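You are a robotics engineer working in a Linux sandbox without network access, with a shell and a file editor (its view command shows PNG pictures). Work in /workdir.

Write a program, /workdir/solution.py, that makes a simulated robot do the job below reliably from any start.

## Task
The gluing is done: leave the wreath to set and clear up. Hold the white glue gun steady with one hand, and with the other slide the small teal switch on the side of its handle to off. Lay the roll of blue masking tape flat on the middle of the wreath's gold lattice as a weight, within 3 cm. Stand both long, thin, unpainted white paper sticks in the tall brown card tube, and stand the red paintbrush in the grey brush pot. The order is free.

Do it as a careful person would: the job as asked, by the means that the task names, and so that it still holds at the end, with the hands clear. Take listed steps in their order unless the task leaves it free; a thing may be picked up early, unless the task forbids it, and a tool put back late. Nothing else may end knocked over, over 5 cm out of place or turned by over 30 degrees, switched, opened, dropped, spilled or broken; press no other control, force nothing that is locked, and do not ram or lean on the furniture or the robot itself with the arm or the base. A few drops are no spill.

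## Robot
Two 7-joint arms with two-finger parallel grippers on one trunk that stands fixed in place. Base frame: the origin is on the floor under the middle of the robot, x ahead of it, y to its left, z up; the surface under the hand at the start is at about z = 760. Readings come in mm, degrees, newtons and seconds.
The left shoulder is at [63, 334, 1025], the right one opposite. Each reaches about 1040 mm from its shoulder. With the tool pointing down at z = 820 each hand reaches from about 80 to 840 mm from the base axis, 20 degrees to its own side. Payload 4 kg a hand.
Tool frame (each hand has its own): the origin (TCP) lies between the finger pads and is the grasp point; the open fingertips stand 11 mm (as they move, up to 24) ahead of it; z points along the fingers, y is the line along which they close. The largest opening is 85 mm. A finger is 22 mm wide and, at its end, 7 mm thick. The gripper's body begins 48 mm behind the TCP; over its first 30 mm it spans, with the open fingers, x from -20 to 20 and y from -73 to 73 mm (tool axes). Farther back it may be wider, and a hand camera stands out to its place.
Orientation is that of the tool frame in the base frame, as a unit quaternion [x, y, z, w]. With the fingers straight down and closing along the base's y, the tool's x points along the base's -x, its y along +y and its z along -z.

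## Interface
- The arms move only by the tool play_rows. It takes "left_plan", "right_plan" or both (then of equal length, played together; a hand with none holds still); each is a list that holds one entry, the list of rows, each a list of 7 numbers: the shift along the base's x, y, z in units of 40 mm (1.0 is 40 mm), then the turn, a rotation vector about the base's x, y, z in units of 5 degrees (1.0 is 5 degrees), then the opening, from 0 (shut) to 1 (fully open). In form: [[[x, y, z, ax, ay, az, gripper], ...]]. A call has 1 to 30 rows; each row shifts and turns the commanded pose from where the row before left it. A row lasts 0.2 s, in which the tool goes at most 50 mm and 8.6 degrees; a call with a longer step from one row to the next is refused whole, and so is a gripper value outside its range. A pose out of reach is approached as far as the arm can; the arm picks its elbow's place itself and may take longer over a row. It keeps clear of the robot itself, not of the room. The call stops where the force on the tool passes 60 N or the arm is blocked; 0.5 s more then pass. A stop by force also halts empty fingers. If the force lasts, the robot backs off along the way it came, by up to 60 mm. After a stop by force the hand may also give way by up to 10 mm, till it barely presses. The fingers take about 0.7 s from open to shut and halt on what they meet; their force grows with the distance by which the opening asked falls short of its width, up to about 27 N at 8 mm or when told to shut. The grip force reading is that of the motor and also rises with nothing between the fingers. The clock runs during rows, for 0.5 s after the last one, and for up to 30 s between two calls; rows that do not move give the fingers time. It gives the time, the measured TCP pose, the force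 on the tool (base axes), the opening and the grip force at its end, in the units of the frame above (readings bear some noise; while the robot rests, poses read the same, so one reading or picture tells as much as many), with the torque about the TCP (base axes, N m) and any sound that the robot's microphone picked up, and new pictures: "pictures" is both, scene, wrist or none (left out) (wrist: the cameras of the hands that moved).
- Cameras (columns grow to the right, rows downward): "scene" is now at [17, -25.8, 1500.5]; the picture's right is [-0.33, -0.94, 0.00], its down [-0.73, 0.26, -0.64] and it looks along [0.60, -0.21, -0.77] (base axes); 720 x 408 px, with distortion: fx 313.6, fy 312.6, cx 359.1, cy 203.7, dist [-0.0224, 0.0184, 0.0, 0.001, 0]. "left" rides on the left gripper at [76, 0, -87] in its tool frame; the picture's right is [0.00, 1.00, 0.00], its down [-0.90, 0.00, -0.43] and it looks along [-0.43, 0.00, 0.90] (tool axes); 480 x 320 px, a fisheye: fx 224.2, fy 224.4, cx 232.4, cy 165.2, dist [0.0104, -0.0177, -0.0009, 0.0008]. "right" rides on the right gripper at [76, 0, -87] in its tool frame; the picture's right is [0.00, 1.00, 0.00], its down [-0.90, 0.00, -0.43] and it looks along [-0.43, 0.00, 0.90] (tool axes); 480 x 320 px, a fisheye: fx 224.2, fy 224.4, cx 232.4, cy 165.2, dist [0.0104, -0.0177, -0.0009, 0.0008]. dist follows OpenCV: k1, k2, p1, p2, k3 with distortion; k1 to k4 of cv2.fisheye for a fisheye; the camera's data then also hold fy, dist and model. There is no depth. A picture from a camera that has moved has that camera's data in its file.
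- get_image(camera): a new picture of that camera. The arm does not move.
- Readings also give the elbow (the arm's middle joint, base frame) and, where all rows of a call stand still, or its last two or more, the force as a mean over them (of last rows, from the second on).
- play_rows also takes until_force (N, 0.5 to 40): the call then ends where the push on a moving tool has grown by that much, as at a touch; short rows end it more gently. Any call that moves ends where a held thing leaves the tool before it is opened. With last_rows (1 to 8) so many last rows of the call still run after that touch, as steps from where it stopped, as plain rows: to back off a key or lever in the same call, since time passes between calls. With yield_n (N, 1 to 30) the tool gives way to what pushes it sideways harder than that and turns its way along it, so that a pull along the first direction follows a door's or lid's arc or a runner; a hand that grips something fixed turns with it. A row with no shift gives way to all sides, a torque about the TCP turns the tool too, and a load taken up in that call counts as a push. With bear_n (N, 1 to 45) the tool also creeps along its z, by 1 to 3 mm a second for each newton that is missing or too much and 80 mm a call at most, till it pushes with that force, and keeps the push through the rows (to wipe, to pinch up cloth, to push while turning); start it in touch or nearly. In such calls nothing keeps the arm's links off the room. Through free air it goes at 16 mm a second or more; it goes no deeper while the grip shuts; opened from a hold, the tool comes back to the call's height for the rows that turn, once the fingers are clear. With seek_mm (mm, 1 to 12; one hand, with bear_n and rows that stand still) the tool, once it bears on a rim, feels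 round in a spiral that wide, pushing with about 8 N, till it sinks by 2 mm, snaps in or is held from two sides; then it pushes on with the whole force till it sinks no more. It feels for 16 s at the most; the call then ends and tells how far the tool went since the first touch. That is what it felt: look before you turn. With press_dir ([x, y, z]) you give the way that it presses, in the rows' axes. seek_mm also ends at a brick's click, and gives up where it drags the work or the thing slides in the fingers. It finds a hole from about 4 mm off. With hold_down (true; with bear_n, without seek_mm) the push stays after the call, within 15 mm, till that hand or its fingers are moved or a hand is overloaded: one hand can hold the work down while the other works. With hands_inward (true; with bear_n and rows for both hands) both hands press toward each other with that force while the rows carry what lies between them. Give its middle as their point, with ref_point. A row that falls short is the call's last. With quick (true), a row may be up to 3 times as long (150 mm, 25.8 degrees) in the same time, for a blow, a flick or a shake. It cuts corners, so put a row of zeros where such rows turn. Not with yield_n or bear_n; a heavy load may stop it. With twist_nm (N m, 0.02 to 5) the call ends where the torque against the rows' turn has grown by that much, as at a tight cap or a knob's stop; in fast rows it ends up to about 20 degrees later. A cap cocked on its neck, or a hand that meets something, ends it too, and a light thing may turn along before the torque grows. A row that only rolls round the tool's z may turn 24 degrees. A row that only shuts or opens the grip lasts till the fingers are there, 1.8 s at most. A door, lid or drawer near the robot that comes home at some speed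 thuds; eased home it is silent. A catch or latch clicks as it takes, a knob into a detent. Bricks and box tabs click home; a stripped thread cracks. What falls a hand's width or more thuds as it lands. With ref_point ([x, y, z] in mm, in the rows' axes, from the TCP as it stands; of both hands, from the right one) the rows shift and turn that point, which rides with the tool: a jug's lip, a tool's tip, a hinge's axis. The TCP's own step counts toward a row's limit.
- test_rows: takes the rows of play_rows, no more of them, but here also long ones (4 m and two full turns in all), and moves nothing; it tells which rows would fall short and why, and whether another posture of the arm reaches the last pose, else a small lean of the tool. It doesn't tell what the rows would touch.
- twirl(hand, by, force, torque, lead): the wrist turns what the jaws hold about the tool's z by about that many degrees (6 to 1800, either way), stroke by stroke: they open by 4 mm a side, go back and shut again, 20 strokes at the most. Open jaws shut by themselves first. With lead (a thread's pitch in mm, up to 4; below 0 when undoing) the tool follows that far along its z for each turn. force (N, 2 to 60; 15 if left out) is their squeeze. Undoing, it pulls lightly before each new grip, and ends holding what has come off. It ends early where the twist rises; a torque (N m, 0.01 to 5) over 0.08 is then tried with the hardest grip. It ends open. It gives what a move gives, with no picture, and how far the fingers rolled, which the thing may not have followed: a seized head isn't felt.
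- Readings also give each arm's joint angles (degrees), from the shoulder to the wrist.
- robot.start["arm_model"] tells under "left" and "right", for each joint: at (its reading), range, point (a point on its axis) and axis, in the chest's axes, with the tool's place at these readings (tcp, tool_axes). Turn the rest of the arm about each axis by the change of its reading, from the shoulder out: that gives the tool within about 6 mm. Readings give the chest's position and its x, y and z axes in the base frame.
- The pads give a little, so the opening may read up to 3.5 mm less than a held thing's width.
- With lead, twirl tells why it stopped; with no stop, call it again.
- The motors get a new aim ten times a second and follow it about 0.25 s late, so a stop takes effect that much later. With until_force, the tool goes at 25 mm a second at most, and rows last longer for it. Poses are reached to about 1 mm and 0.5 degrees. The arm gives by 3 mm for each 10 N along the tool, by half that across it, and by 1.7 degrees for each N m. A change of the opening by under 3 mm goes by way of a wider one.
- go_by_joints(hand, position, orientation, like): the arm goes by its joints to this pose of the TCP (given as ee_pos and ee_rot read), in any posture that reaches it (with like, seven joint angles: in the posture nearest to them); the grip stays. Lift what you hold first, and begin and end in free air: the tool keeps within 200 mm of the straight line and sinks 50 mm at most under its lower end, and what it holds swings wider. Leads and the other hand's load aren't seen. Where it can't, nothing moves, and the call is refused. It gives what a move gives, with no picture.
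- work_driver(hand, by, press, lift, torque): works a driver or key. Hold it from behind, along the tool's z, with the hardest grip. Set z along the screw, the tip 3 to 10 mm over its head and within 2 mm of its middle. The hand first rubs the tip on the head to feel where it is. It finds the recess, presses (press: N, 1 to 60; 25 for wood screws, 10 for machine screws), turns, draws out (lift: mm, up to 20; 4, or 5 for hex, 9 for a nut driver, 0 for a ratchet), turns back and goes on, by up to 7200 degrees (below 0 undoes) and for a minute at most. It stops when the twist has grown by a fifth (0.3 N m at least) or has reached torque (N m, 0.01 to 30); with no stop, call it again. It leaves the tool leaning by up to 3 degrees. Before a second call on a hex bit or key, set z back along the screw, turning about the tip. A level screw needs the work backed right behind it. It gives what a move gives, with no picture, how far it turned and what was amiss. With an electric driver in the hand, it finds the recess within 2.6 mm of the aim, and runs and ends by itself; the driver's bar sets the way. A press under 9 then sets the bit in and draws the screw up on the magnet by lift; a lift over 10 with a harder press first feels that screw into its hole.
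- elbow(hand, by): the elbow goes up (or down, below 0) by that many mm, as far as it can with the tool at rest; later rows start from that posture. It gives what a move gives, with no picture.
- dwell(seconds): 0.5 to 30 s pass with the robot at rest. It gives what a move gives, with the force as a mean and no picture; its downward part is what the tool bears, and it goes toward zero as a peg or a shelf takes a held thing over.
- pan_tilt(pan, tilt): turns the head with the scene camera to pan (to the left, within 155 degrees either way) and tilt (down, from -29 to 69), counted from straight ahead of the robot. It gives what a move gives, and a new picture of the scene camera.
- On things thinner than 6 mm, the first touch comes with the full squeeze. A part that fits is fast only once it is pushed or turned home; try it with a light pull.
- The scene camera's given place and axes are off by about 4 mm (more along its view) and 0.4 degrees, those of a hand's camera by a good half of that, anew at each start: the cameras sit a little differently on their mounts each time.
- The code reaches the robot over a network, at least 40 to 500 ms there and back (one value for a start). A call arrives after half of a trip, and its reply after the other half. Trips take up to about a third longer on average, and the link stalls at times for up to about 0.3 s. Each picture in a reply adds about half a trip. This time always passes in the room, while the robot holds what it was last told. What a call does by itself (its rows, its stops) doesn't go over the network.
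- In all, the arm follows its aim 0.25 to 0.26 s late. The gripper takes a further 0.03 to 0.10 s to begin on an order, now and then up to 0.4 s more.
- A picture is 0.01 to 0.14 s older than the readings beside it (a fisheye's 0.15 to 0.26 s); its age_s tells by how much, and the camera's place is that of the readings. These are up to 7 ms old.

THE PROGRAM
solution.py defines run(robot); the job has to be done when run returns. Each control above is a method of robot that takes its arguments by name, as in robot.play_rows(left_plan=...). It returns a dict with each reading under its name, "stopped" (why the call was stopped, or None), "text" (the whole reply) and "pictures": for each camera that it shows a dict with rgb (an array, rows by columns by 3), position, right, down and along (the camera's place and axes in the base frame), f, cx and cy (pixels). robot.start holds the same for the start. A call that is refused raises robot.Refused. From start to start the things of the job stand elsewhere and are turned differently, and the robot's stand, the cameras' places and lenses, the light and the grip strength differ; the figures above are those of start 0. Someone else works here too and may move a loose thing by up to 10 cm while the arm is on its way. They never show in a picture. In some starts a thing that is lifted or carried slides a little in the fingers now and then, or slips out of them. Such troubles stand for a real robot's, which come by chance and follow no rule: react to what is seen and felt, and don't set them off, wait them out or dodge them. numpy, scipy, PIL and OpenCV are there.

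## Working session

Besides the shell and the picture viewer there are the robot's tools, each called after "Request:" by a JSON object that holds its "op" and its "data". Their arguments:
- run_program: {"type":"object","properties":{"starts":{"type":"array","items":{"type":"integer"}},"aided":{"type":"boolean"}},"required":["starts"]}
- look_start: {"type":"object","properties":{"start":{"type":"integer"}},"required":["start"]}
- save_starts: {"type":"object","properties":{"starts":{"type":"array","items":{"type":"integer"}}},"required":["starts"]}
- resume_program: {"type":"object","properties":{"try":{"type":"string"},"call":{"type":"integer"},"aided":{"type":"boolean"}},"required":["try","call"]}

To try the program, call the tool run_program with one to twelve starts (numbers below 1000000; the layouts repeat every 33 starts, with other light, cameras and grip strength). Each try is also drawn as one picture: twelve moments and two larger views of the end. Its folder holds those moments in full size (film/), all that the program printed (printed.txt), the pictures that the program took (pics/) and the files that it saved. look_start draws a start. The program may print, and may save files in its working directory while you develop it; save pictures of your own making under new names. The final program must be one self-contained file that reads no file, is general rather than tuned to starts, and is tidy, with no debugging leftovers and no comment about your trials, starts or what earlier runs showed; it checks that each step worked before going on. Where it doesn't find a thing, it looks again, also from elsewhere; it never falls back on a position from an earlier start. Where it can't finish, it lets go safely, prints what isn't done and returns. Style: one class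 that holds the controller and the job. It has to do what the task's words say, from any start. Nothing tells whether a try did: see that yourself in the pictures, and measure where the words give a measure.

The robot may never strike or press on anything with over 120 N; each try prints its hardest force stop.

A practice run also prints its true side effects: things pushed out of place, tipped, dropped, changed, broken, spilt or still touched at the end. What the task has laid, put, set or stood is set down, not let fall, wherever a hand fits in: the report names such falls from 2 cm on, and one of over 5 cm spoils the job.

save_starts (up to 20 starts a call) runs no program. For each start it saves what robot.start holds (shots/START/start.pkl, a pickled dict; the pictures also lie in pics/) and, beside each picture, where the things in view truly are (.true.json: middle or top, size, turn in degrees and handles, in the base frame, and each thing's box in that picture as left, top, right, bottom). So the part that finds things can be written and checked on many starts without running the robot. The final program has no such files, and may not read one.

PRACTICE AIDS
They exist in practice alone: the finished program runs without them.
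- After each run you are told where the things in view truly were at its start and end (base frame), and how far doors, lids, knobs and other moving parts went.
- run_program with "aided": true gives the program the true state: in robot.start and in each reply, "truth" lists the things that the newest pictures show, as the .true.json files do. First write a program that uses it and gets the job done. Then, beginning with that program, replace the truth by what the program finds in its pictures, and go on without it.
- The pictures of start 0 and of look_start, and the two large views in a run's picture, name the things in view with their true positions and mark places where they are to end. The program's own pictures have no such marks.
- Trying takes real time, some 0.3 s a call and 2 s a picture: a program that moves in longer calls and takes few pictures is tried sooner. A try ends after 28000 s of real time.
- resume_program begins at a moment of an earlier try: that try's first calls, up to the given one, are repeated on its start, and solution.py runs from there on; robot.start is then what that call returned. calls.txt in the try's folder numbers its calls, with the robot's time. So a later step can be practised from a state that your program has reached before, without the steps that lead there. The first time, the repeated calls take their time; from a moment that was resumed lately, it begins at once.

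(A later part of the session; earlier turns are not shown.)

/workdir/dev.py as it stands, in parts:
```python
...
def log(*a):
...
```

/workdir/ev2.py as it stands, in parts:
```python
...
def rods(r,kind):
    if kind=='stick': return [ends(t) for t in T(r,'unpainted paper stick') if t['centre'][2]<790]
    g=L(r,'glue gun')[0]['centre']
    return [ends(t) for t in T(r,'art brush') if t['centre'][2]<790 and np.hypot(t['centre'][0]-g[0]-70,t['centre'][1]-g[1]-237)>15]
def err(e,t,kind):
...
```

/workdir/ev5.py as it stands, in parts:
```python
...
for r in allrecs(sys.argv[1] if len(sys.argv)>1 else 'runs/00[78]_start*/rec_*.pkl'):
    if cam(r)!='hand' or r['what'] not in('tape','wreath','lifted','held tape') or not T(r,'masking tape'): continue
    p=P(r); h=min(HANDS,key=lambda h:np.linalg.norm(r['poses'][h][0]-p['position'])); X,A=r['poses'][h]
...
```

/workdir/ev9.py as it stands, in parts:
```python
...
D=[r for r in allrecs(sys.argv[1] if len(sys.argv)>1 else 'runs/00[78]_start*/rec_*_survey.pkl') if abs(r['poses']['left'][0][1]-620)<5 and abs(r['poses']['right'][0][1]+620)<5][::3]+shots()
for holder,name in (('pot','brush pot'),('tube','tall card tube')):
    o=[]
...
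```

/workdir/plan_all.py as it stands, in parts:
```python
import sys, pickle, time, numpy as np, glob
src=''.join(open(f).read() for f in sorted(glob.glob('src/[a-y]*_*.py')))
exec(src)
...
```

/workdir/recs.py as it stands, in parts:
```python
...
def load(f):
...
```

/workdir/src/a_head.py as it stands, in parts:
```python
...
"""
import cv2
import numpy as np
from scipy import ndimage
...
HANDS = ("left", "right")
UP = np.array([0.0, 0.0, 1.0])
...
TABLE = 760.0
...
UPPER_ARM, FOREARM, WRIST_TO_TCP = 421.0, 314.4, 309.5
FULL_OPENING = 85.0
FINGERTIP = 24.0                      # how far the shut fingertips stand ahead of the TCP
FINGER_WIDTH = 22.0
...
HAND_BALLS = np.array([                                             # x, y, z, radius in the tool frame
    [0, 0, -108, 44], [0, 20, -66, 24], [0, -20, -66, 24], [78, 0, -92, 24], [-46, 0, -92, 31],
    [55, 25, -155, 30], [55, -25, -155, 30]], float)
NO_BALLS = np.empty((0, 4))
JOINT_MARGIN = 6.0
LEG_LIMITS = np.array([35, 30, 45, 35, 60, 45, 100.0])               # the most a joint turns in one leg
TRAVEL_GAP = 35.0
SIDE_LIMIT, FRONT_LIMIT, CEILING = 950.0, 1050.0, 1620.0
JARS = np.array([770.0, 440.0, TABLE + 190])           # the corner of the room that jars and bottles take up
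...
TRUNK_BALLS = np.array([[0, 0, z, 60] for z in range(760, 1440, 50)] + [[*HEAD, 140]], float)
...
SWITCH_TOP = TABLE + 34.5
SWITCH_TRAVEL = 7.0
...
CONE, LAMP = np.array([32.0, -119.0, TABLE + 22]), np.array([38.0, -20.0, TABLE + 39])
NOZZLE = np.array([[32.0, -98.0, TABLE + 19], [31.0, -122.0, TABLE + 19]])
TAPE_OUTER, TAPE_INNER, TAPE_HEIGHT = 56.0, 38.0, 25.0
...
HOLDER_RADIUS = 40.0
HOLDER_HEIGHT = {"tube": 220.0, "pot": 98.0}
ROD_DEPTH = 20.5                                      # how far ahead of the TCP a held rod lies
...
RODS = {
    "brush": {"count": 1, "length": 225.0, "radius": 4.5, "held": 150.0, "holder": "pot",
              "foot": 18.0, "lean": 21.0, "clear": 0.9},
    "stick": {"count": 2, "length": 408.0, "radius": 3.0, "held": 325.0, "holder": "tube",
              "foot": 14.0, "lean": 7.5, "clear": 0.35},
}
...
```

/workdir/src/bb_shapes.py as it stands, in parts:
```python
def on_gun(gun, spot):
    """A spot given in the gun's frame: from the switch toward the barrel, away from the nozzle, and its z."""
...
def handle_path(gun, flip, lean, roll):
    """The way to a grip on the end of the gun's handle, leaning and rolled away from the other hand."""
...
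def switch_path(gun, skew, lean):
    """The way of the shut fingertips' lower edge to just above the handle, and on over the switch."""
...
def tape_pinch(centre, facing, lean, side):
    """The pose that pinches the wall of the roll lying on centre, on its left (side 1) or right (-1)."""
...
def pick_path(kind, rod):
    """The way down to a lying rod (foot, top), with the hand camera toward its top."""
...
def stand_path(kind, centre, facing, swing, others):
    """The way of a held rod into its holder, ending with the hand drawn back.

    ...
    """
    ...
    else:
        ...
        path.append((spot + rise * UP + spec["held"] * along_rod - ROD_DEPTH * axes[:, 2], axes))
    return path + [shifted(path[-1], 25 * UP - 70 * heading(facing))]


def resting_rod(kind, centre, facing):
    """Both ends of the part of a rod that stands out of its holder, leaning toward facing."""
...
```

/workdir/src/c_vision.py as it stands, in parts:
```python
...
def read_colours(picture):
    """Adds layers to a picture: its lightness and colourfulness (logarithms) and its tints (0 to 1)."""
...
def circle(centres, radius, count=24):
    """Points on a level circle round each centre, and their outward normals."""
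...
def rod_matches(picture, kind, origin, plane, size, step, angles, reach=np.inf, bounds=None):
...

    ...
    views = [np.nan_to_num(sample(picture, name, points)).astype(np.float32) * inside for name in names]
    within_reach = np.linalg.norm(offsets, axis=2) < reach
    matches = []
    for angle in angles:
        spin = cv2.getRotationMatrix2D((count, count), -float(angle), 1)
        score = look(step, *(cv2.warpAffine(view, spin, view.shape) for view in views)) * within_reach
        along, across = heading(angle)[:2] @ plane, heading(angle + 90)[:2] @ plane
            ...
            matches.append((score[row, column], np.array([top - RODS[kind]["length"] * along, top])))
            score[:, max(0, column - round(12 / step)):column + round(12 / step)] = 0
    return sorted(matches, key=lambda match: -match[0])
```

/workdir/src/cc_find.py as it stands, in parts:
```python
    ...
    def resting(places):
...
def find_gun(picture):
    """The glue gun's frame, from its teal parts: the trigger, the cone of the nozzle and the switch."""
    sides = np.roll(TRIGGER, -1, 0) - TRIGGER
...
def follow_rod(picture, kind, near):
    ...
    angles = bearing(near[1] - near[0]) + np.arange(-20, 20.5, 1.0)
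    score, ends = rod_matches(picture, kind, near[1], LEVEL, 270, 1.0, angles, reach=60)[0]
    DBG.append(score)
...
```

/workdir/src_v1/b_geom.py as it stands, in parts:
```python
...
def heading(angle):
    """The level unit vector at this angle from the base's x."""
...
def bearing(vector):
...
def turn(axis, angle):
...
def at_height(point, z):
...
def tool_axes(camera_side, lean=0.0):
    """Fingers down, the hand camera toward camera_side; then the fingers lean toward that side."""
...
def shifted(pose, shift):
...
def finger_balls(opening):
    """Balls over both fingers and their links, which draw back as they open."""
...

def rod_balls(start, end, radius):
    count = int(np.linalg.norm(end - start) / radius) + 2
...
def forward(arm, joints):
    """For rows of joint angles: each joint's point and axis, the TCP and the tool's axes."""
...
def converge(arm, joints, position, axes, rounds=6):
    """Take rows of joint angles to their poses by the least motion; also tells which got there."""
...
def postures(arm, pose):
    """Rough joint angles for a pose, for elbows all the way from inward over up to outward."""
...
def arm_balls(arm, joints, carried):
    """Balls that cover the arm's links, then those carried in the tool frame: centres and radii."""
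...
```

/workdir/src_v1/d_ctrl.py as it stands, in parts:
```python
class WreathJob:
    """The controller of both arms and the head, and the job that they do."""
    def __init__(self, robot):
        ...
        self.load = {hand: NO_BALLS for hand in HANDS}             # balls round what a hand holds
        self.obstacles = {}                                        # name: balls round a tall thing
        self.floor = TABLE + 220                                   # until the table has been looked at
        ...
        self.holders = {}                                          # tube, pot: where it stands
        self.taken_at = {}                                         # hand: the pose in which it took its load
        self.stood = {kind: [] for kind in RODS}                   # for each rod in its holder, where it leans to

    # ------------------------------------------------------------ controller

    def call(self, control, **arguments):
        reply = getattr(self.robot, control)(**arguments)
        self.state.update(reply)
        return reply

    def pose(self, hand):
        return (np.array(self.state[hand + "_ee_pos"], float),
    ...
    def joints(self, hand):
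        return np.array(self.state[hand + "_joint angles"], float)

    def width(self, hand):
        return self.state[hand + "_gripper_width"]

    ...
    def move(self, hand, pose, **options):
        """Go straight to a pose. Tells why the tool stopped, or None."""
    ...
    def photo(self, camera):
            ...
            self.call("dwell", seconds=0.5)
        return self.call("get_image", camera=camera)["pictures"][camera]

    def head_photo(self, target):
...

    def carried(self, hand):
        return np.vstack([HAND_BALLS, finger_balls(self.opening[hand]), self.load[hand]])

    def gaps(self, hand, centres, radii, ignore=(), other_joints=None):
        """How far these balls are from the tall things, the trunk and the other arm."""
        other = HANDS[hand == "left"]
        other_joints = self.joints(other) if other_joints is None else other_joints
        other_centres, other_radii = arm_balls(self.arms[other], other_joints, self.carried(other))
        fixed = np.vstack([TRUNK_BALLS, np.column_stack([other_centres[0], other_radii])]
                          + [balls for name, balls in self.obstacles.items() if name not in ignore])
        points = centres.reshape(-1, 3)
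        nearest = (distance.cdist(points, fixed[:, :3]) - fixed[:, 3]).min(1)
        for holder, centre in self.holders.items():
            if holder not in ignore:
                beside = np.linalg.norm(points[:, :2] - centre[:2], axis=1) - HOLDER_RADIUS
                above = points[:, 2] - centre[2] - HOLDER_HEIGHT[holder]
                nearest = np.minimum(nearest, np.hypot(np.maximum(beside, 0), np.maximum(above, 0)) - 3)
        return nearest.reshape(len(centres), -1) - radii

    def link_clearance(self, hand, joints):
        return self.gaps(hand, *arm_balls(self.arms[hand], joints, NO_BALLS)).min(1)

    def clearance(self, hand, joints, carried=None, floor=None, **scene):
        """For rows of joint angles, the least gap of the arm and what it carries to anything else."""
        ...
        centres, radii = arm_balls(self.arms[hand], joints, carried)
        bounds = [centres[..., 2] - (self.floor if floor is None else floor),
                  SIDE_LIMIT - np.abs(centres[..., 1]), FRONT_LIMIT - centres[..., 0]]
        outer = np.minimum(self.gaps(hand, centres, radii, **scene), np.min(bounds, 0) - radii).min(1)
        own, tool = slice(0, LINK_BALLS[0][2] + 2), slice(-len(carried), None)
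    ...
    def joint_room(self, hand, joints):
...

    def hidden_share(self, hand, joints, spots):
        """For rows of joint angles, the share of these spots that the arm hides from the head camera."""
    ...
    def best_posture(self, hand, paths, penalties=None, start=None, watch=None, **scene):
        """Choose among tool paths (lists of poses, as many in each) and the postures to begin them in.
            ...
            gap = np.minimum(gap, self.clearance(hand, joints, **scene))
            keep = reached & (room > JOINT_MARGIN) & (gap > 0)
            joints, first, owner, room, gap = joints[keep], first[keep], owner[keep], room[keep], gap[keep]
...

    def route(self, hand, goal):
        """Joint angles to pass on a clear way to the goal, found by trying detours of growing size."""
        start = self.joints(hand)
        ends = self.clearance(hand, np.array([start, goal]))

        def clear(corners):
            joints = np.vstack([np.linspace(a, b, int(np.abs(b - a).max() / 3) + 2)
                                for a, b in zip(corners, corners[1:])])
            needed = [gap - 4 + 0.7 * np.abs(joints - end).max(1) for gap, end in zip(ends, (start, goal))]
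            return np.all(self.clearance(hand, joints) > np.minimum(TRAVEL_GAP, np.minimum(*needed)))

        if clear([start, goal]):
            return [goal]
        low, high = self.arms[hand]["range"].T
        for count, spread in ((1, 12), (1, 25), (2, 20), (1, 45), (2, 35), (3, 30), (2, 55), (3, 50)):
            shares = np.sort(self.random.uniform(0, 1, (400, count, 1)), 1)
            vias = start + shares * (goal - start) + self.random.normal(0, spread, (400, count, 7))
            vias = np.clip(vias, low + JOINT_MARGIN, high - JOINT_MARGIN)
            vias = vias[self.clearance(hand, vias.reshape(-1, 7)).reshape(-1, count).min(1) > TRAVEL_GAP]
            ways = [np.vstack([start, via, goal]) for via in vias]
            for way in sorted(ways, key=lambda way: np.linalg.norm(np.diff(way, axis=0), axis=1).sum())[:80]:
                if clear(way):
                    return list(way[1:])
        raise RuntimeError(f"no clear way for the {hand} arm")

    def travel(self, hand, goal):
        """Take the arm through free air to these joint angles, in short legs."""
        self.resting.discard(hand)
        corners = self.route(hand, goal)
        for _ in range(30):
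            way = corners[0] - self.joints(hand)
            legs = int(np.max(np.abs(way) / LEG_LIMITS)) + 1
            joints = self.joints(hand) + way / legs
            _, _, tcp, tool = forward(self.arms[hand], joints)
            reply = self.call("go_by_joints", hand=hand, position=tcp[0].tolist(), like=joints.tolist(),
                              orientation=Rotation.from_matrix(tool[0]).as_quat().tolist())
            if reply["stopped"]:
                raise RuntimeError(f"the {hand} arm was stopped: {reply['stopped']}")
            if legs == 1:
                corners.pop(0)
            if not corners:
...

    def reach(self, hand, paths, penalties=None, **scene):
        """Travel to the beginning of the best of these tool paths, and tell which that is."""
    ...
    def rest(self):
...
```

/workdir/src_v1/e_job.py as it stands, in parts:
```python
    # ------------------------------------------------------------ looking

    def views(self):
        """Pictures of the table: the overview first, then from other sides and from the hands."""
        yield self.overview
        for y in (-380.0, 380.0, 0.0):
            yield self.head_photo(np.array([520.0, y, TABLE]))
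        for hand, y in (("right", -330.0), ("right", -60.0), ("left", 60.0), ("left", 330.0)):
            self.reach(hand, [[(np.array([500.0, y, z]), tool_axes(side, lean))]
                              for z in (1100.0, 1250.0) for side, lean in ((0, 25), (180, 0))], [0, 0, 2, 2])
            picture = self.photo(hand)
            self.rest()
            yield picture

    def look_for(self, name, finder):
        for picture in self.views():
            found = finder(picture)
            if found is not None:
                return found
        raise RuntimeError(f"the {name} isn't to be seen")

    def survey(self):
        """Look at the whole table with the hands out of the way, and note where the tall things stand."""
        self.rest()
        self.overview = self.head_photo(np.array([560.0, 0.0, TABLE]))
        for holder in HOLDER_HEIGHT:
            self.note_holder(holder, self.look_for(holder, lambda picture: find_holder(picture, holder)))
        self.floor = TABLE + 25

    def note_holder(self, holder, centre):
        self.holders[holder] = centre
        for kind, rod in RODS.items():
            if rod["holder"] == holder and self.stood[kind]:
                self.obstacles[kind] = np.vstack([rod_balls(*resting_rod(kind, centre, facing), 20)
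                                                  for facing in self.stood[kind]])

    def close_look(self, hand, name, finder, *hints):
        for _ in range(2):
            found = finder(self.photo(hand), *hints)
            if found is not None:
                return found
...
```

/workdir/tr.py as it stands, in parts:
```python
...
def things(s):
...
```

```bash
cd /workdir && python3 - <<'E'
def sub(f,old,new):
    s=open(f).read(); assert old in s,(f,old); open(f,'w').write(s.replace(old,new,1))
def between(f,a,b,new):
    s=open(f).read(); i=s.index(a); j=s.index(b,i) if b else len(s); open(f,'w').write(s[:i]+new+s[j:])
f='src/c_vision.py'
sub(f,"    within_reach = np.linalg.norm(offsets, axis=2) < reach\n","    too_far = 0.2 * (np.linalg.norm(offsets, axis=2) / reach) ** 4\n")
sub(f,"for view in views)) * within_reach","for view in views)) - too_far")
sub(f,"score[:, max(0, column - round(12 / step)):column + round(12 / step)] = 0","score[:, max(0, column - round(12 / step)):column + round(12 / step)] = -np.inf")
sub('src/cc_find.py',"angles, reach=60)","angles, reach=110)")
sub('src/a_head.py','import cv2\n','import functools\n\nimport cv2\n')

f='src/bb_shapes.py'
open(f,'a').write('''

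def held_rod(kind, swing):
    """Balls round a held rod, in the tool frame."""
    spec, along = RODS[kind], turn([0, 1, 0], -swing)[:, 0]
    return rod_balls(*(ROD_DEPTH * UP + end * along for end in (-spec["held"], spec["length"] - spec["held"])), 12)
''')
sub(f,"    return path + [shifted(path[-1], 25 * UP - 70 * heading(facing))]","    return path + [shifted(path[-1], 25 * UP - 70 * heading(facing))]")
sub('src/b_geom.py','def rod_balls(','''def hand_balls(opening):
    return np.vstack([HAND_BALLS, finger_balls(opening)])


def rod_balls(''')

f='src/d_ctrl.py'
between(f,"        self.obstacles = {}","    # ------------------------------------------------------------ controller",'''        self.taken_at = {}                                         # hand: the pose in which it took its load
        self.resting = set()                                       # the hands that are out of the way
        self.random = np.random.default_rng(0)
        self.floor = TABLE + 220                                   # until the table has been looked at
        self.overview = self.table = None                          # the newest picture of the table, its bounds
        self.nozzle = NO_BALLS                                     # balls round the hot end of the gun
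        self.holders = {}                                          # tube, pot: where it stands
        self.leaning = {kind: [] for kind in RODS}                 # for each rod let go in its holder, its facing
        self.standing = {kind: 0 for kind in RODS}                 # how many were then seen to stand in it

''')
sub(f,'return self.call("get_image", camera=camera)["pictures"][camera]','return read_colours(self.call("get_image", camera=camera)["pictures"][camera])')
between(f,"    def carried(self","    def link_clearance",'''    def carried(self, hand):
        return np.vstack([hand_balls(self.opening[hand]), self.load[hand]])

    def gaps(self, hand, centres, radii, ignore=None, other_joints=None):
        """How far these balls are from the tall things, the nozzle, the trunk and the other arm."""
        other = HANDS[hand == "left"]
        other_joints = self.joints(other) if other_joints is None else other_joints
        other_centres, other_radii = arm_balls(self.arms[other], other_joints, self.carried(other))
        rods = [rod_balls(*resting_rod(kind, self.holders[RODS[kind]["holder"]], facing), 20)
                for kind, facings in self.leaning.items() for facing in facings]
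        fixed = np.vstack([TRUNK_BALLS, self.nozzle, np.column_stack([other_centres[0], other_radii]), *rods])
        points = centres.reshape(-1, 3)
        nearest = (distance.cdist(points, fixed[:, :3]) - fixed[:, 3]).min(1)
        for holder, centre in self.holders.items():
            if holder != ignore:
                aside = np.linalg.norm(points[:, :2] - centre[:2], axis=1) - HOLDER_RADIUS
                above = points[:, 2] - centre[2] - HOLDER_HEIGHT[holder]
                nearest = np.minimum(nearest, np.hypot(np.maximum(aside, 0), np.maximum(above, 0)) - 3)
        return nearest.reshape(len(centres), -1) - radii

''')
sub(f,"""        bounds = [centres[..., 2] - (self.floor if floor is None else floor),
                  SIDE_LIMIT - np.abs(centres[..., 1]), FRONT_LIMIT - centres[..., 0]]
""","""        x, y, z = np.moveaxis(centres, -1, 0)
        bounds = [z - (self.floor if floor is None else floor), CEILING - z, SIDE_LIMIT - np.abs(y), FRONT_LIMIT - x,
                  ((centres - JARS) * [-1, -1, 1]).max(2)]
""")
sub(f,"    def hidden_share(",'''    def elbow_is_high(self, hand, joints):
        """Whether the elbow is as high as the arm wants it: it won't take postures with a lower one."""
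        heights = forward(self.arms[hand], joints)[0][..., 2]
        return heights[:, 3] > np.minimum(heights[:, 5] - 20, 1335)

    def hidden_share(''')
sub(f,"keep = reached & (room > JOINT_MARGIN) & (gap > 0)","keep = reached & (room > JOINT_MARGIN) & (gap > 0) & self.elbow_is_high(hand, first)")
between(f,"    def route(self","    def reach(self",'''    def route(self, hand, goal):
        """Joint angles to pass on a clear way to the goal: the shortest through a net of random postures."""
        ends = np.array([self.joints(hand), goal])
        end_gaps = self.clearance(hand, ends)
        low, high = self.arms[hand]["range"].T

        @functools.cache
        def clear(a, b):
            joints = np.linspace(net[a], net[b], int(np.abs(net[b] - net[a]).max() / 3) + 2)
            needed = end_gaps - 4 + 0.7 * distance.cdist(joints, ends, "chebyshev")     # less near a tight end
            return np.all(self.clearance(hand, joints) > np.minimum(TRAVEL_GAP, needed.min(1)))

        for spread in (14, 25, 40, 55):
            vias = ends[0] + self.random.uniform(-0.1, 1.1, (600, 1)) * (goal - ends[0])
            vias = np.clip(vias + self.random.normal(0, spread, vias.shape), low + JOINT_MARGIN, high - JOINT_MARGIN)
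            free = (self.clearance(hand, vias) > TRAVEL_GAP + 5) & self.elbow_is_high(hand, vias)
            net = np.vstack([ends, vias[free][:120]])
            lengths = distance.cdist(net, net) ** 1.4
            lengths[0, 1] = lengths[1, 0] = 1
            clear.cache_clear()
            for _ in range(300):
                onward = csgraph.dijkstra(lengths, indices=1, return_predecessors=True)[1]
                way = [0]
                while onward[way[-1]] >= 0:
                    way.append(onward[way[-1]])
                blocked = [(a, b) for a, b in zip(way, way[1:]) if not clear(a, b)]
                if way[-1] == 1 and not blocked:
                    return list(net[way[1:]])
                for a, b in blocked:
                    lengths[a, b] = lengths[b, a] = np.inf
        raise RuntimeError(f"no clear way for the {hand} arm")

    def travel(self, hand, goal):
        """Take the arm through free air to these joint angles, in short legs."""
        self.resting.discard(hand)
        corners = self.route(hand, goal)
        for _ in range(40):
            way = corners[0] - self.joints(hand)
            legs = int(np.max(np.abs(way) / LEG_LIMITS)) + 1
            joints = self.joints(hand) + way / legs
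            _, _, tcp, tool = forward(self.arms[hand], [joints, joints - 0.6 * way / legs])
            try:
                reply = self.call("go_by_joints", hand=hand, position=tcp[0].tolist(), like=joints.tolist(),
                                  orientation=Rotation.from_matrix(tool[0]).as_quat().tolist())
            except self.robot.Refused:                             # go a part of the leg in a straight line
                self.glide(hand, (tcp[1], tool[1]))
                corners = self.route(hand, goal)
                continue
            if reply["stopped"]:
                raise RuntimeError(f"the {hand} arm was stopped: {reply['stopped']}")
            if legs == 1:
                corners.pop(0)
            if not corners:
                return
            if np.abs(self.joints(hand) - joints).max() > 12:
                corners = self.route(hand, goal)
        raise RuntimeError(f"the {hand} arm doesn't get where it should")

''')

open('src/e_job.py','w').write('''
    # ------------------------------------------------------------ looking

    def views(self):
        """Pictures of the table: the overview first, then with the head turned, then from the hands."""
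        yield self.overview
        for y in (-380.0, 380.0):
            yield self.head_photo(np.array([520.0, y, TABLE]))
        for hand, y in (("right", -300.0), ("right", -40.0), ("left", 300.0), ("right", -560.0)):
            self.reach(hand, [[(np.array([500.0, y, z]), tool_axes(side, lean))]
                              for z in (1100.0, 1250.0) for side, lean in ((0, 35), (180, 10))], [0, 1, 2, 3])
            picture = self.photo(hand)
            self.rest()
            yield picture

    def look_for(self, name, finder, *hints):
        for picture in self.views():
            found = finder(picture, *hints)
            if found is not None:
                return found
        raise RuntimeError(f"no {name} is to be seen")

    def close_look(self, hand, name, finder, *hints):
        for _ in range(2):
            found = finder(self.photo(hand), *hints)
            if found is not None:
                return found
        raise RuntimeError(f"the {name} isn't where it was")

    def survey(self):
        """Look at the whole table with the hands out of the way, and note where the tall things stand."""
        self.rest()
        self.overview = self.head_photo(np.array([560.0, 0.0, TABLE]))
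        self.table = find_table(self.overview)
        for holder in HOLDER_HEIGHT:
            self.note_holder(holder, self.look_for(holder, find_holder, holder))
        self.floor = TABLE + 25

    def note_holder(self, holder, centre, tolerance=16.0):
        """Take a holder to be where it is now seen, if that is a new place; tells whether it is."""
        is_new = centre is not None and np.linalg.norm(centre - self.holders.get(holder, np.inf)) > tolerance
        if is_new:
            self.holders[holder] = centre
        return is_new

    def mouth(self, kind):
        holder = RODS[kind]["holder"]
        return self.holders[holder] + HOLDER_HEIGHT[holder] * UP

    # ------------------------------------------------------------ the glue gun

    def switch_off(self):
        self.survey()
        gun = self.look_for("glue gun", find_gun)
        self.nozzle = rod_balls(*(on_gun(gun, spot) for spot in NOZZLE), 9)
        self.grip("left", 60)
        self.grip("right", 0)
        self.slide_switch(self.hold_gun(gun))
        self.let_go()

    def plan_switch(self, gun, **scene):
        """The right hand's best way to the switch: its cost, its skew and lean, and the posture for it."""
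        ways = [(skew, lean) for skew in (-16, -8, 0, 8, 15, 22) for lean in (45, 52, 60, 66)]
        choice = self.best_posture("right", [switch_path(gun, *way) for way in ways],
                                   [abs(skew) / 15 + lean / 30 for skew, lean in ways], floor=TABLE, **scene)
        return choice and (choice[0], ways[choice[1]], choice[2])

    def plan_hold(self, gun):
        """The left hand's best way to the gun's handle among those that leave the right hand room."""
        plans = []
        for lean, roll in ((35, 0), (28, 0), (20, 0), (12, 0), (5, 0), (0, 0), (12, 8), (5, 8), (0, 8), (0, 14)):
            for flip in (0, 1):
                hold = self.best_posture("left", [handle_path(gun, flip, lean, roll)], floor=TABLE - 10)
                slide = hold and self.plan_switch(gun, other_joints=hold[3])
                if slide:
                    plans.append((hold[0] + slide[0] + flip + roll / 12 - lean / 18, (flip, lean, roll)))
        if not plans:
            raise RuntimeError("the hands have no room at the glue gun")
        return min(plans)[1]

    def hold_gun(self, gun):
        """Grip the end of the gun's handle with the left hand; tells where the gun lies."""
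        way = self.plan_hold(gun)
        self.reach("left", [handle_path(gun, *way)], floor=TABLE - 10)
        for stage, options in ((1, {}), (2, {"until_force": 5})):
            aim, gun = gun, self.close_look("left", "glue gun", find_gun)
            if np.linalg.norm(gun["switch"] - aim["switch"]) > 35 or heading(gun["angle"] - aim["angle"])[0] < 0.96:
                raise RuntimeError("the glue gun isn't where it was")
            self.glide("left", handle_path(gun, *way)[stage], **options)
        self.nozzle = rod_balls(*(on_gun(gun, spot) for spot in NOZZLE), 9)
        if not 30 < self.grip("left", 0) < 45:
            raise RuntimeError("the left hand missed the gun's handle")
        return gun

    def slide_switch(self, gun):
        """Push the switch away from the nozzle with the lower edge of the right hand's shut fingertips."""
        plan = self.plan_switch(gun)
        if not plan:
            raise RuntimeError("the right hand has no room at the switch")
        _, way, posture = plan
        self.travel("right", posture)
        to_off = heading(gun["angle"] + 90)
        for stroke in (17, 20, 23, None):
            switch = self.close_look("right", "switch", find_dot, "teal", on_gun(gun, [0, 3, SWITCH_TOP - 1]), 4, 0.9)
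            dark_lamp = find_dot(self.photo("right"), "light", on_gun(gun, LAMP), 2.5, -0.3)
            if dark_lamp is not None and (switch - dark_lamp) @ to_off + LAMP[1] > SWITCH_TRAVEL / 2:
                return
            if stroke is None:
                raise RuntimeError("the switch doesn't go to off")
            clear, over_handle, _ = switch_path({**gun, "switch": switch}, *way)
            self.glide("right", over_handle, speed=80)
            if self.touch("right", -16 * UP, speed=8):
                self.play("right", 1.3 * UP)
                self.touch("right", stroke * to_off, force=5, speed=10)
            self.play("right", 5 * UP - 4 * to_off)
            self.glide("right", clear)

    # ------------------------------------------------------------ the tape

    def weight_lattice(self):
        for _ in range(4):
            self.survey()
            middle = self.look_for("wreath", find_wreath)
            tape = self.look_for("tape", find_tape, None, middle)
            if np.linalg.norm(tape - middle) < 18:
                return
            hand, lean, side = self.plan_tape(tape, middle)
            self.take_tape(hand, tape, lean, side)
            self.lay_tape(hand, middle, lean, side)
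        raise RuntimeError("the tape doesn't come to lie on the middle")

    def tape_paths(self, hand, centre, lean, side):
        """Ways down to the roll at this place, from the directions that the arm may take."""
        facing = bearing(centre - self.arms[hand]["point"][1])
        poses = [tape_pinch(centre, facing + skew, lean, side) for skew in range(-40, 41, 10)]
        return [[shifted(pose, rise * UP) for rise in (95, 45, 0)] for pose in poses]

    def plan_tape(self, tape, middle):
        """The hand, its lean and the side of the roll that suit both taking and laying it."""
        plans, scene = [], {"floor": TABLE - 25, "carried": hand_balls(55)}
        for hand, lean, side in itertools.product(HANDS, (25, 33, 40, 46, 52), (1, -1)):
            take = self.best_posture(hand, self.tape_paths(hand, tape, lean, side), **scene)
            lay = take and self.best_posture(hand, self.tape_paths(hand, middle, lean, side), start=take[2], **scene)
            if lay:
                plans.append((take[0] + lay[0] + lean / 20, hand, lean, side))
        if not plans:
            raise RuntimeError("the tape is out of reach")
        return min(plans)[1:]

    def take_tape(self, hand, tape, lean, side):
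        self.grip(hand, 55)
        for _ in range(4):
            self.reach(hand, self.tape_paths(hand, tape, lean, side), floor=TABLE - 25)
            aim, tape = tape, self.close_look(hand, "tape", find_tape, tape)
            if np.linalg.norm(tape - aim) > 30:
                continue
            pose = tape_pinch(tape, bearing(self.pose(hand)[1][:, 0]), lean, side)
            self.glide(hand, shifted(pose, 35 * UP))
            blocked = self.move(hand, pose, until_force=3)
            aim, tape = tape, self.close_look(hand, "tape", find_tape, tape)
            if not blocked and np.linalg.norm(tape - aim) < 9:
                break
            self.glide(hand, shifted(pose, 95 * UP))
        else:
            raise RuntimeError("the fingers don't get round the tape's wall")
        if not 12 < self.grip(hand, 0) < 32:
            raise RuntimeError("the fingers missed the tape")
        ring = circle(tape[None] + TAPE_HEIGHT / 2 * UP, 42, 8)[0][0]
        self.lift(hand, np.column_stack([(ring - pose[0]) @ pose[1], np.full(len(ring), 22)]))

    def lay_tape(self, hand, middle, lean, side):
        self.reach(hand, self.tape_paths(hand, middle, lean, side), floor=TABLE - 25)
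        self.check_load(hand)
        middle = self.close_look(hand, "wreath", find_wreath, middle)
        pose = tape_pinch(middle, bearing(self.pose(hand)[1][:, 0]), lean, side)
        self.glide(hand, shifted(pose, 35 * UP), speed=80)
        if not self.touch(hand, -47 * UP, force=2.5):
            raise RuntimeError("the tape met no lattice")
        self.release(hand, 50)
        self.glide(hand, shifted(pose, 95 * UP), speed=100)

    # ------------------------------------------------------------ the brush and the sticks

    def stand_rods(self, kind):
        """Stand the rods of this kind in their holder, until all are in it and none is seen lying."""
        for _ in range(RODS[kind]["count"] + 3):
            self.survey()
            hints = kind, self.table, self.mouth(kind) if self.leaning[kind] else None
            missing = RODS[kind]["count"] - self.standing[kind]
            rods = self.look_for(kind, find_rods, *hints) if missing > 0 else find_rods(self.overview, *hints)
            if rods is None:
                return
            hand, rod = self.plan_rod(kind, rods[:max(missing, 1)])
            self.take_rod(hand, kind, rod)
            self.set_rod(hand, kind)
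        raise RuntimeError(f"a {kind} doesn't stay in its holder")

    def stand_paths(self, kind, swing):
        """The facings and ways into the holder, and how to judge postures for them."""
        holder, mouth = RODS[kind]["holder"], self.mouth(kind)
        centre, others = self.holders[holder], self.leaning[kind]
        facings = [facing for facing in range(-180, 180, 15) if abs(heading(facing - bearing(centre))[1]) > 0.5
                   and all(heading(facing - other)[0] > 0.3 for other in others)]
        watch = np.array([centre + 10 * UP, (centre + mouth) / 2, mouth, mouth + 40 * UP,
                          mouth + RODS[kind]["held"] / 2 * UP])
        scene = {"watch": watch, "floor": TABLE, "carried": hand_balls(30), "ignore": holder}
        return facings, [stand_path(kind, centre, facing, swing, others) for facing in facings], scene

    def plan_rod(self, kind, rods):
        """The hand and the rod that go best together; a stick may be stood on either end."""
        plans = []
        _, paths, scene = self.stand_paths(kind, 0.0)
        for hand, rod, order in itertools.product(HANDS, rods, (1, -1) if kind == "stick" else (1,)):
            path = pick_path(kind, rod[::order])
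            take = self.best_posture(hand, [path], floor=TABLE - 25, carried=hand_balls(30))
            put = take and self.best_posture(hand, paths, start=take[2], **scene)
            if put:
                crowded = any(np.linalg.norm(np.linspace(*other, 60) - path[-1][0], axis=1).min() < 50
                              for other in rods if other is not rod)
                plans.append((take[0] + put[0] + 2 * crowded, hand, rod[::order]))
        if not plans:
            raise RuntimeError(f"the {kind} is out of reach")
        return min(plans, key=lambda plan: plan[0])[1:]

    def take_rod(self, hand, kind, rod):
        spec = RODS[kind]
        self.grip(hand, 30)
        for _ in range(4):
            self.reach(hand, [pick_path(kind, rod)], floor=TABLE - 25)
            aim, rod = rod, self.close_look(hand, kind, follow_rod, kind, rod)
            if np.linalg.norm(rod - aim, axis=1).max() < 40:
                break
        else:
            raise RuntimeError(f"the {kind} doesn't stay where it is seen")
        self.glide(hand, shifted(pick_path(kind, rod)[-1], 22 * UP))
        self.touch(hand, -30 * UP)
        self.play(hand, 1.2 * UP)
        if not 2 < self.grip(hand, 0) < 2 * spec["radius"] + 3:
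            raise RuntimeError(f"the fingers missed the {kind}")
        self.lift(hand, held_rod(kind, 0.0))
        for shift in (20 * UP + 15 * self.pose(hand)[1][:, 1], None):       # against another ground, if need be
            if -22 < held_top(self.photo(hand), self.pose(hand)) - (spec["length"] - spec["held"]) < 20:
                return
            if shift is None:
                raise RuntimeError(f"the {kind} is held at the wrong place")
            self.glide(hand, shifted(self.pose(hand), shift))

    def enter_holder(self, hand, kind):
        """Bring the held rod's foot into the mouth, watching both from the head. Tells the facing and the way."""
        holder, swing = RODS[kind]["holder"], 0.0
        for _ in range(5):
            facings, paths, scene = self.stand_paths(kind, swing)
            choice = self.reach(hand, paths, **scene)
            for pose in paths[choice][:2]:
                blocked = self.move(hand, pose, until_force=3)
                self.check_load(hand)
                picture = self.head_photo(self.mouth(kind) + 60 * UP)
                moved = self.note_holder(holder, find_holder(picture, holder, self.holders[holder]))
                seen = held_swing(picture, kind, self.pose(hand))
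                swung = seen is not None and np.radians(abs(seen - swing)) * RODS[kind]["held"] > 9
                if swung:
                    swing, self.load[hand] = seen, held_rod(kind, seen)
                if blocked or moved or swung:
                    break
            else:
                return facings[choice], paths[choice]
            self.glide(hand, paths[choice][0], speed=80)
        raise RuntimeError(f"the {kind} doesn't find the {holder}'s mouth")

    def set_rod(self, hand, kind):
        holder = RODS[kind]["holder"]
        facing, (above, _, deep, leaned, _, _) = self.enter_holder(hand, kind)
        blocked = self.move(hand, deep, until_force=3) or self.move(hand, leaned, until_force=3)
        landed = blocked or self.touch(hand, -60 * UP)
        if self.width(hand) > EMPTY and (not landed or self.pose(hand)[0][2] > deep[0][2] + 15):
            self.glide(hand, deep if not landed else self.pose(hand), speed=60)
            self.glide(hand, above, speed=80)
            raise RuntimeError(f"the {kind} doesn't reach the {holder}'s bottom")
        self.release(hand, 24)
        self.leaning[kind].append(facing)
        position, axes = shifted(self.pose(hand), 25 * UP - 70 * heading(facing))
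        self.glide(hand, (position, axes), speed=80)
        self.opening[hand] = 70
        self.glide(hand, (position - 40 * heading(facing), tool_axes(facing, 55)), speed=80)
        picture = self.photo(hand)
        self.note_holder(holder, find_holder(picture, holder, self.holders[holder]), tolerance=0)
        if not rod_in_mouth(picture, kind, self.mouth(kind)):
            raise RuntimeError(f"the {kind} isn't seen in the {holder}")
        self.standing[kind] += 1

    # ------------------------------------------------------------ holding and letting go

    def lift(self, hand, load):
        self.load[hand], self.taken_at[hand] = load, self.pose(hand)
        self.glide(hand, shifted(self.taken_at[hand], 115 * UP), speed=100)
        self.check_load(hand)

    def check_load(self, hand):
        if self.width(hand) < EMPTY:
            raise RuntimeError(f"the {hand} hand has lost what it held")

    def release(self, hand, opening):
        self.grip(hand, opening)
        self.load[hand] = NO_BALLS

    def put_back(self, hand):
        """Set what the hand carries down where it came from."""
        pose = self.taken_at[hand]
        if np.linalg.norm((self.pose(hand)[0] - pose[0])[:2]) > 30:
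            self.play(hand, max(0, TABLE + 140 - self.pose(hand)[0][2]) * UP)
            self.reach(hand, [[shifted(pose, rise * UP) for rise in (115, 60)]], floor=TABLE - 25)
        self.move(hand, shifted(pose, -5 * UP), until_force=2.5)

    def let_go(self):
        """Set down what a hand still carries, and draw both hands clear of the table."""
        for hand in reversed(HANDS):
            if len(self.load[hand]) and self.width(hand) > EMPTY:
                self.put_back(hand)
            if self.opening[hand] == 0 and self.width(hand) > EMPTY:
                self.grip(hand, min(FULL_OPENING, self.width(hand) + 22))
            self.load[hand] = NO_BALLS
            position, axes = self.pose(hand)
            if position[2] < TABLE + 110:
                self.play(hand, 40 * UP, speed=80)
                self.play(hand, 20 * UP - 65 * axes[:, 2])

    # ------------------------------------------------------------ the job

    def attempt(self, step, *arguments):
        """Do a step, beginning it anew with free hands where it goes wrong; tells whether it is done."""
        for _ in range(6):
            try:
                self.let_go()
                step(*arguments)
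                return True
            except (RuntimeError, self.robot.Refused) as trouble:
                print(f"{step.__name__}: {trouble}")
        return False

    def run(self):
        done = {"switch the glue gun off": self.attempt(self.switch_off)}
        self.attempt(self.weight_lattice)
        done["stand the brush in the pot"] = self.attempt(self.stand_rods, "brush")
        done["stand both sticks in the tube"] = self.attempt(self.stand_rods, "stick")
        done["lay the tape on the lattice"] = self.attempt(self.weight_lattice)     # it has to lie there still
        done["take the hands away"] = self.attempt(self.rest)
        undone = [part for part, is_done in done.items() if not is_done]
        print("Not done: " + "; ".join(undone) if undone else "All done.")
''')
sub('src/a_head.py','import functools\n','import functools\nimport itertools\n')
sub('src/a_head.py','FULL_OPENING = 85.0\n','FULL_OPENING, EMPTY = 85.0, 1.5         # fingers that are closer than EMPTY hold nothing\n')
E
cat > ksim.py <<'E'
# kinematic dry run of the whole job with true places
import sys, pickle, time, numpy as np, glob
exec(''.join(open(f).read() for f in sorted(glob.glob('src/[a-y]*_*.py'))))
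from tr import things
def ends(t):
    d = heading(t['yaw']) * t['size'][0] / 2
    return np.array([np.array(t['centre']) - d, np.array(t['centre']) + d])
class Fake:
    class Refused(Exception): pass
    def __init__(s,n):
        s.start=pickle.load(open(f'shots/{n}/start.pkl','rb')); T=list(things(n).values()); g=lambda n:[t for t in T if t['name']==n]
        t=g('glue gun')[0]; a=t['yaw']+90; gx=t['centre']
        s.gun=dict(switch=at_height(np.array(gx) + turn(UP, a) @ [15.5, 47.7, 0], SWITCH_TOP), angle=a); s.slid=0
        s.hold={'tube':at_height(g('tall card tube')[0]['centre'],TABLE),'pot':at_height(g('brush pot')[0]['centre'],TABLE)}
        s.tape=np.array(g('masking tape')[0]['centre'])-[0,0,12]; s.mid=np.array(g('lattice')[0]['top'])
        s.rods={'brush':[ends(t) for t in g('art brush') if abs(t['centre'][1]-gx[1]-237)>8],'stick':[ends(t) for t in g('unpainted paper stick')]}
        s.legs=0; s.maxz=0; s.len=0
class K(WreathJob):
    def put(s,hand,j):
        _,_,p,A=forward(s.arms[hand],j); s.state[hand+'_joint angles']=list(j); s.state[hand+'_ee_pos']=p[0]; s.state[hand+'_ee_rot']=Rotation.from_matrix(A[0]).as_quat()
        s.robot.maxz=max(s.robot.maxz,p[0][2])
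    def call(s,c,**a):
        if c=='go_by_joints': s.robot.len+=np.linalg.norm(a['like']-s.joints(a['hand'])); s.put(a['hand'],np.array(a['like'])); s.robot.legs+=1
        return {'stopped':None}
    def play(s,hand,shift=(0,0,0),spin=(0,0,0),**k):
        p,A=s.pose(hand); j,ok=converge(s.arms[hand],s.joints(hand)[None],p+shift,(Rotation.from_rotvec(spin,degrees=True).as_matrix()@A)[None],12)
        if not ok[0] or s.joint_room(hand,j)[0]<0: print('   short',hand,np.round(p),np.round(shift),np.round(j))
        s.put(hand,j[0])
    def touch(s,hand,shift,**k): s.play(hand,np.array(shift)*0.5); s.robot.slid+=abs(shift[2])<1; return True
    def photo(s,c): return None
    def grip(s,hand,o):
        s.opening[hand]=o; s.state[hand+'_gripper_width']=o or getattr(s,'next',{'left':38,'right':0})[hand]; return s.width(hand)
    def take_tape(s,*a): s.next={h:20 for h in HANDS}; WreathJob.take_tape(s,*a); s.robot.tape=s.robot.mid
    def take_rod(s,hand,kind,rod):
        s.next={h:6 for h in HANDS}; s.kind=kind; WreathJob.take_rod(s,hand,kind,rod); s.log.append(hand[0])
        s.robot.rods[kind]=[e for e in s.robot.rods[kind] if np.linalg.norm(e.mean(0)-rod.mean(0))>5]
    def route(s,hand,goal):
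        t0=time.time(); r=WreathJob.route(s,hand,goal)
        if len(r)>1: s.log.append('%d/%.1fs'%(len(r),time.time()-t0))
        return r
    def let_go(s):
        WreathJob.let_go(s)
def find_table(p): return None
def find_holder(p,h,n=None): return F.hold[h]
def find_gun(p): return F.gun
def find_dot(p,l,near,*a): return on_gun(F.gun,[0,7*F.slid,SWITCH_TOP]) if l=='teal' else on_gun(F.gun,LAMP) if F.slid else None
def find_wreath(p,n=None): return F.mid
def find_tape(p,*a): return F.tape
def find_rods(p,k,*a): return F.rods[k] or None
def follow_rod(p,k,n): return n
def held_top(p,pose): return RODS[J.kind]['length']-RODS[J.kind]['held']
def held_swing(p,k,pose): return SW
def rod_in_mouth(*a): return True
SW=float(sys.argv[3]) if len(sys.argv)>3 else 0.
for n in range(int(sys.argv[1]),33,int(sys.argv[2])):
    F=Fake(n); J=K(F); J.log=[]; t0=time.time(); print(n,end=' ')
    _p=print; out=[]
    print=lambda *a,**k: out.append(' '.join(map(str,a)))
    J.run(); print=_p
    print(F.legs,int(F.len),int(F.maxz),'%.0fs'%(time.time()-t0),*J.log,'|',*out,flush=True)
E
export OMP_NUM_THREADS=1; (python3 ksim.py 0 2 > o1.txt 2>&1 & python3 ksim.py 1 2 > o2.txt 2>&1; wait); cat o1.txt o2.txt | cut -c1-260
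```

```text
0 62 2654 1392 6s 5/0.0s 5/0.0s 6/0.0s r 6/0.0s r 8/0.1s 4/0.0s r 6/0.1s | All done.
2 60 2465 1395 5s 5/0.0s 5/0.0s l 6/0.1s r 7/0.1s r 6/0.1s | All done.
4 63 2506 1390 6s 5/0.0s 7/0.0s 6/0.0s r 3/0.0s r 5/0.1s r 8/0.1s | All done.
6 64 2603 1441 6s 5/0.0s 5/0.0s 6/0.0s r 8/0.1s l 7/0.1s l 6/0.1s | All done.
8 55 2344 1372 4s 5/0.0s 5/0.0s l 3/0.0s r 7/0.1s r 6/0.1s | All done.
10 47 2527 1381 6s 5/0.0s 6/0.0s l 3/0.0s l 4/0.1s l | All done.
12 60 2357 1352 5s 5/0.0s 5/0.0s 6/0.0s r 4/0.0s r 7/0.1s 4/0.0s r 5/0.1s | All done.
14 54 2246 1361 5s 5/0.0s 5/0.0s l 5/0.0s r 5/0.1s r 5/0.1s | All done.
16 53 2328 1455 4s 5/0.0s r 5/0.0s r 5/0.1s r 6/0.1s | All done.
18 52 2417 1422 3s 5/0.0s 5/0.0s l 6/0.0s l 6/0.1s l 4/0.0s | All done.
20 62 2577 1379 4s 5/0.0s 5/0.0s r 7/0.1s r 7/0.0s r 5/0.1s | All done.
22 54 2462 1440 5s 5/0.0s l 4/0.0s r 6/0.1s 4/0.0s r 6/0.1s | All done.
24 50 2286 1392 4s 5/0.0s r 4/0.0s r 4/0.0s 4/0.0s r 6/0.1s | All done.
26 56 2301 1360 4s 5/0.0s 5/0.0s l 5/0.0s r 6/0.1s 4/0.0s r 6/0.1s | All done.
28 52 2481 1359 4s 5/0.0s 6/0.0s l 3/0.0s l 6/0.1s l 6/0.1s | All done.
30 52 2209 1396 5s 5/0.0s r 4/0.0s r 6/0.1s 4/0.0s r 7/0.1s | All done.
32 62 2578 1375 5s 5/0.0s 5/0.0s 6/0.0s r 6/0.0s r 6/0.1s r 6/0.2s | All done.
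1 48 2186 1435 5s 5/0.0s 5/0.0s r 4/0.0s l 4/0.1s l 6/0.1s | All done.
3 53 2319 1415 5s 5/0.0s 5/0.0s 6/0.0s 4/0.0s r 3/0.0s r 4/0.1s 3/0.0s r 4/0.1s | All done.
5 58 2369 1445 6s 5/0.0s 5/0.0s 6/0.0s r 4/0.0s l 7/0.1s l 5/0.1s | All done.
7 57 2385 1376 6s 5/0.0s 5/0.0s l 4/0.1s r 7/0.1s r 6/0.1s | All done.
9 55 2434 1389 5s 5/0.0s 5/0.0s r 6/0.1s r 5/0.1s 4/0.0s r 5/0.0s | All done.
11 61 2417 1411 5s 5/0.0s 5/0.0s 6/0.0s r 3/0.1s r 6/0.1s 5/0.0s r 5/0.1s | All done.
13 48 2279 1387 5s 6/0.0s l 3/0.0s l 4/0.1s l 5/0.0s | All done.
15 62 2625 1437 4s 5/0.0s 5/0.0s 6/0.0s r 6/0.0s r 5/0.1s r 7/0.1s | All done.
17 53 2379 1443 5s 5/0.0s 6/0.0s r 3/0.0s l 6/0.1s l 6/0.0s | All done.
19 58 2345 1350 5s 5/0.0s 5/0.0s l 4/0.1s r 7/0.1s 5/0.0s r 6/0.1s | All done.
21 54 2403 1391 4s 5/0.0s 5/0.0s 6/0.0s r 3/0.0s r 4/0.1s r 6/0.0s | All done.
23 56 2350 1390 4s 5/0.0s 5/0.0s 6/0.0s r 5/0.0s l 4/0.0s l 5/0.1s | All done.
25 56 2291 1393 5s 5/0.0s l 5/0.0s r 7/0.1s r 6/0.0s | All done.
27 61 2523 1419 4s 5/0.0s 5/0.0s 6/0.0s r 6/0.1s r 6/0.1s 4/0.0s r 6/0.1s | All done.
29 57 2336 1390 5s 5/0.0s r 4/0.0s r 7/0.1s r 8/0.1s | All done.
31 64 2494 1373 4s 5/0.0s 5/0.0s l 6/0.1s r 7/0.1s 6/0.0s r 9/0.1s | All done.
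```

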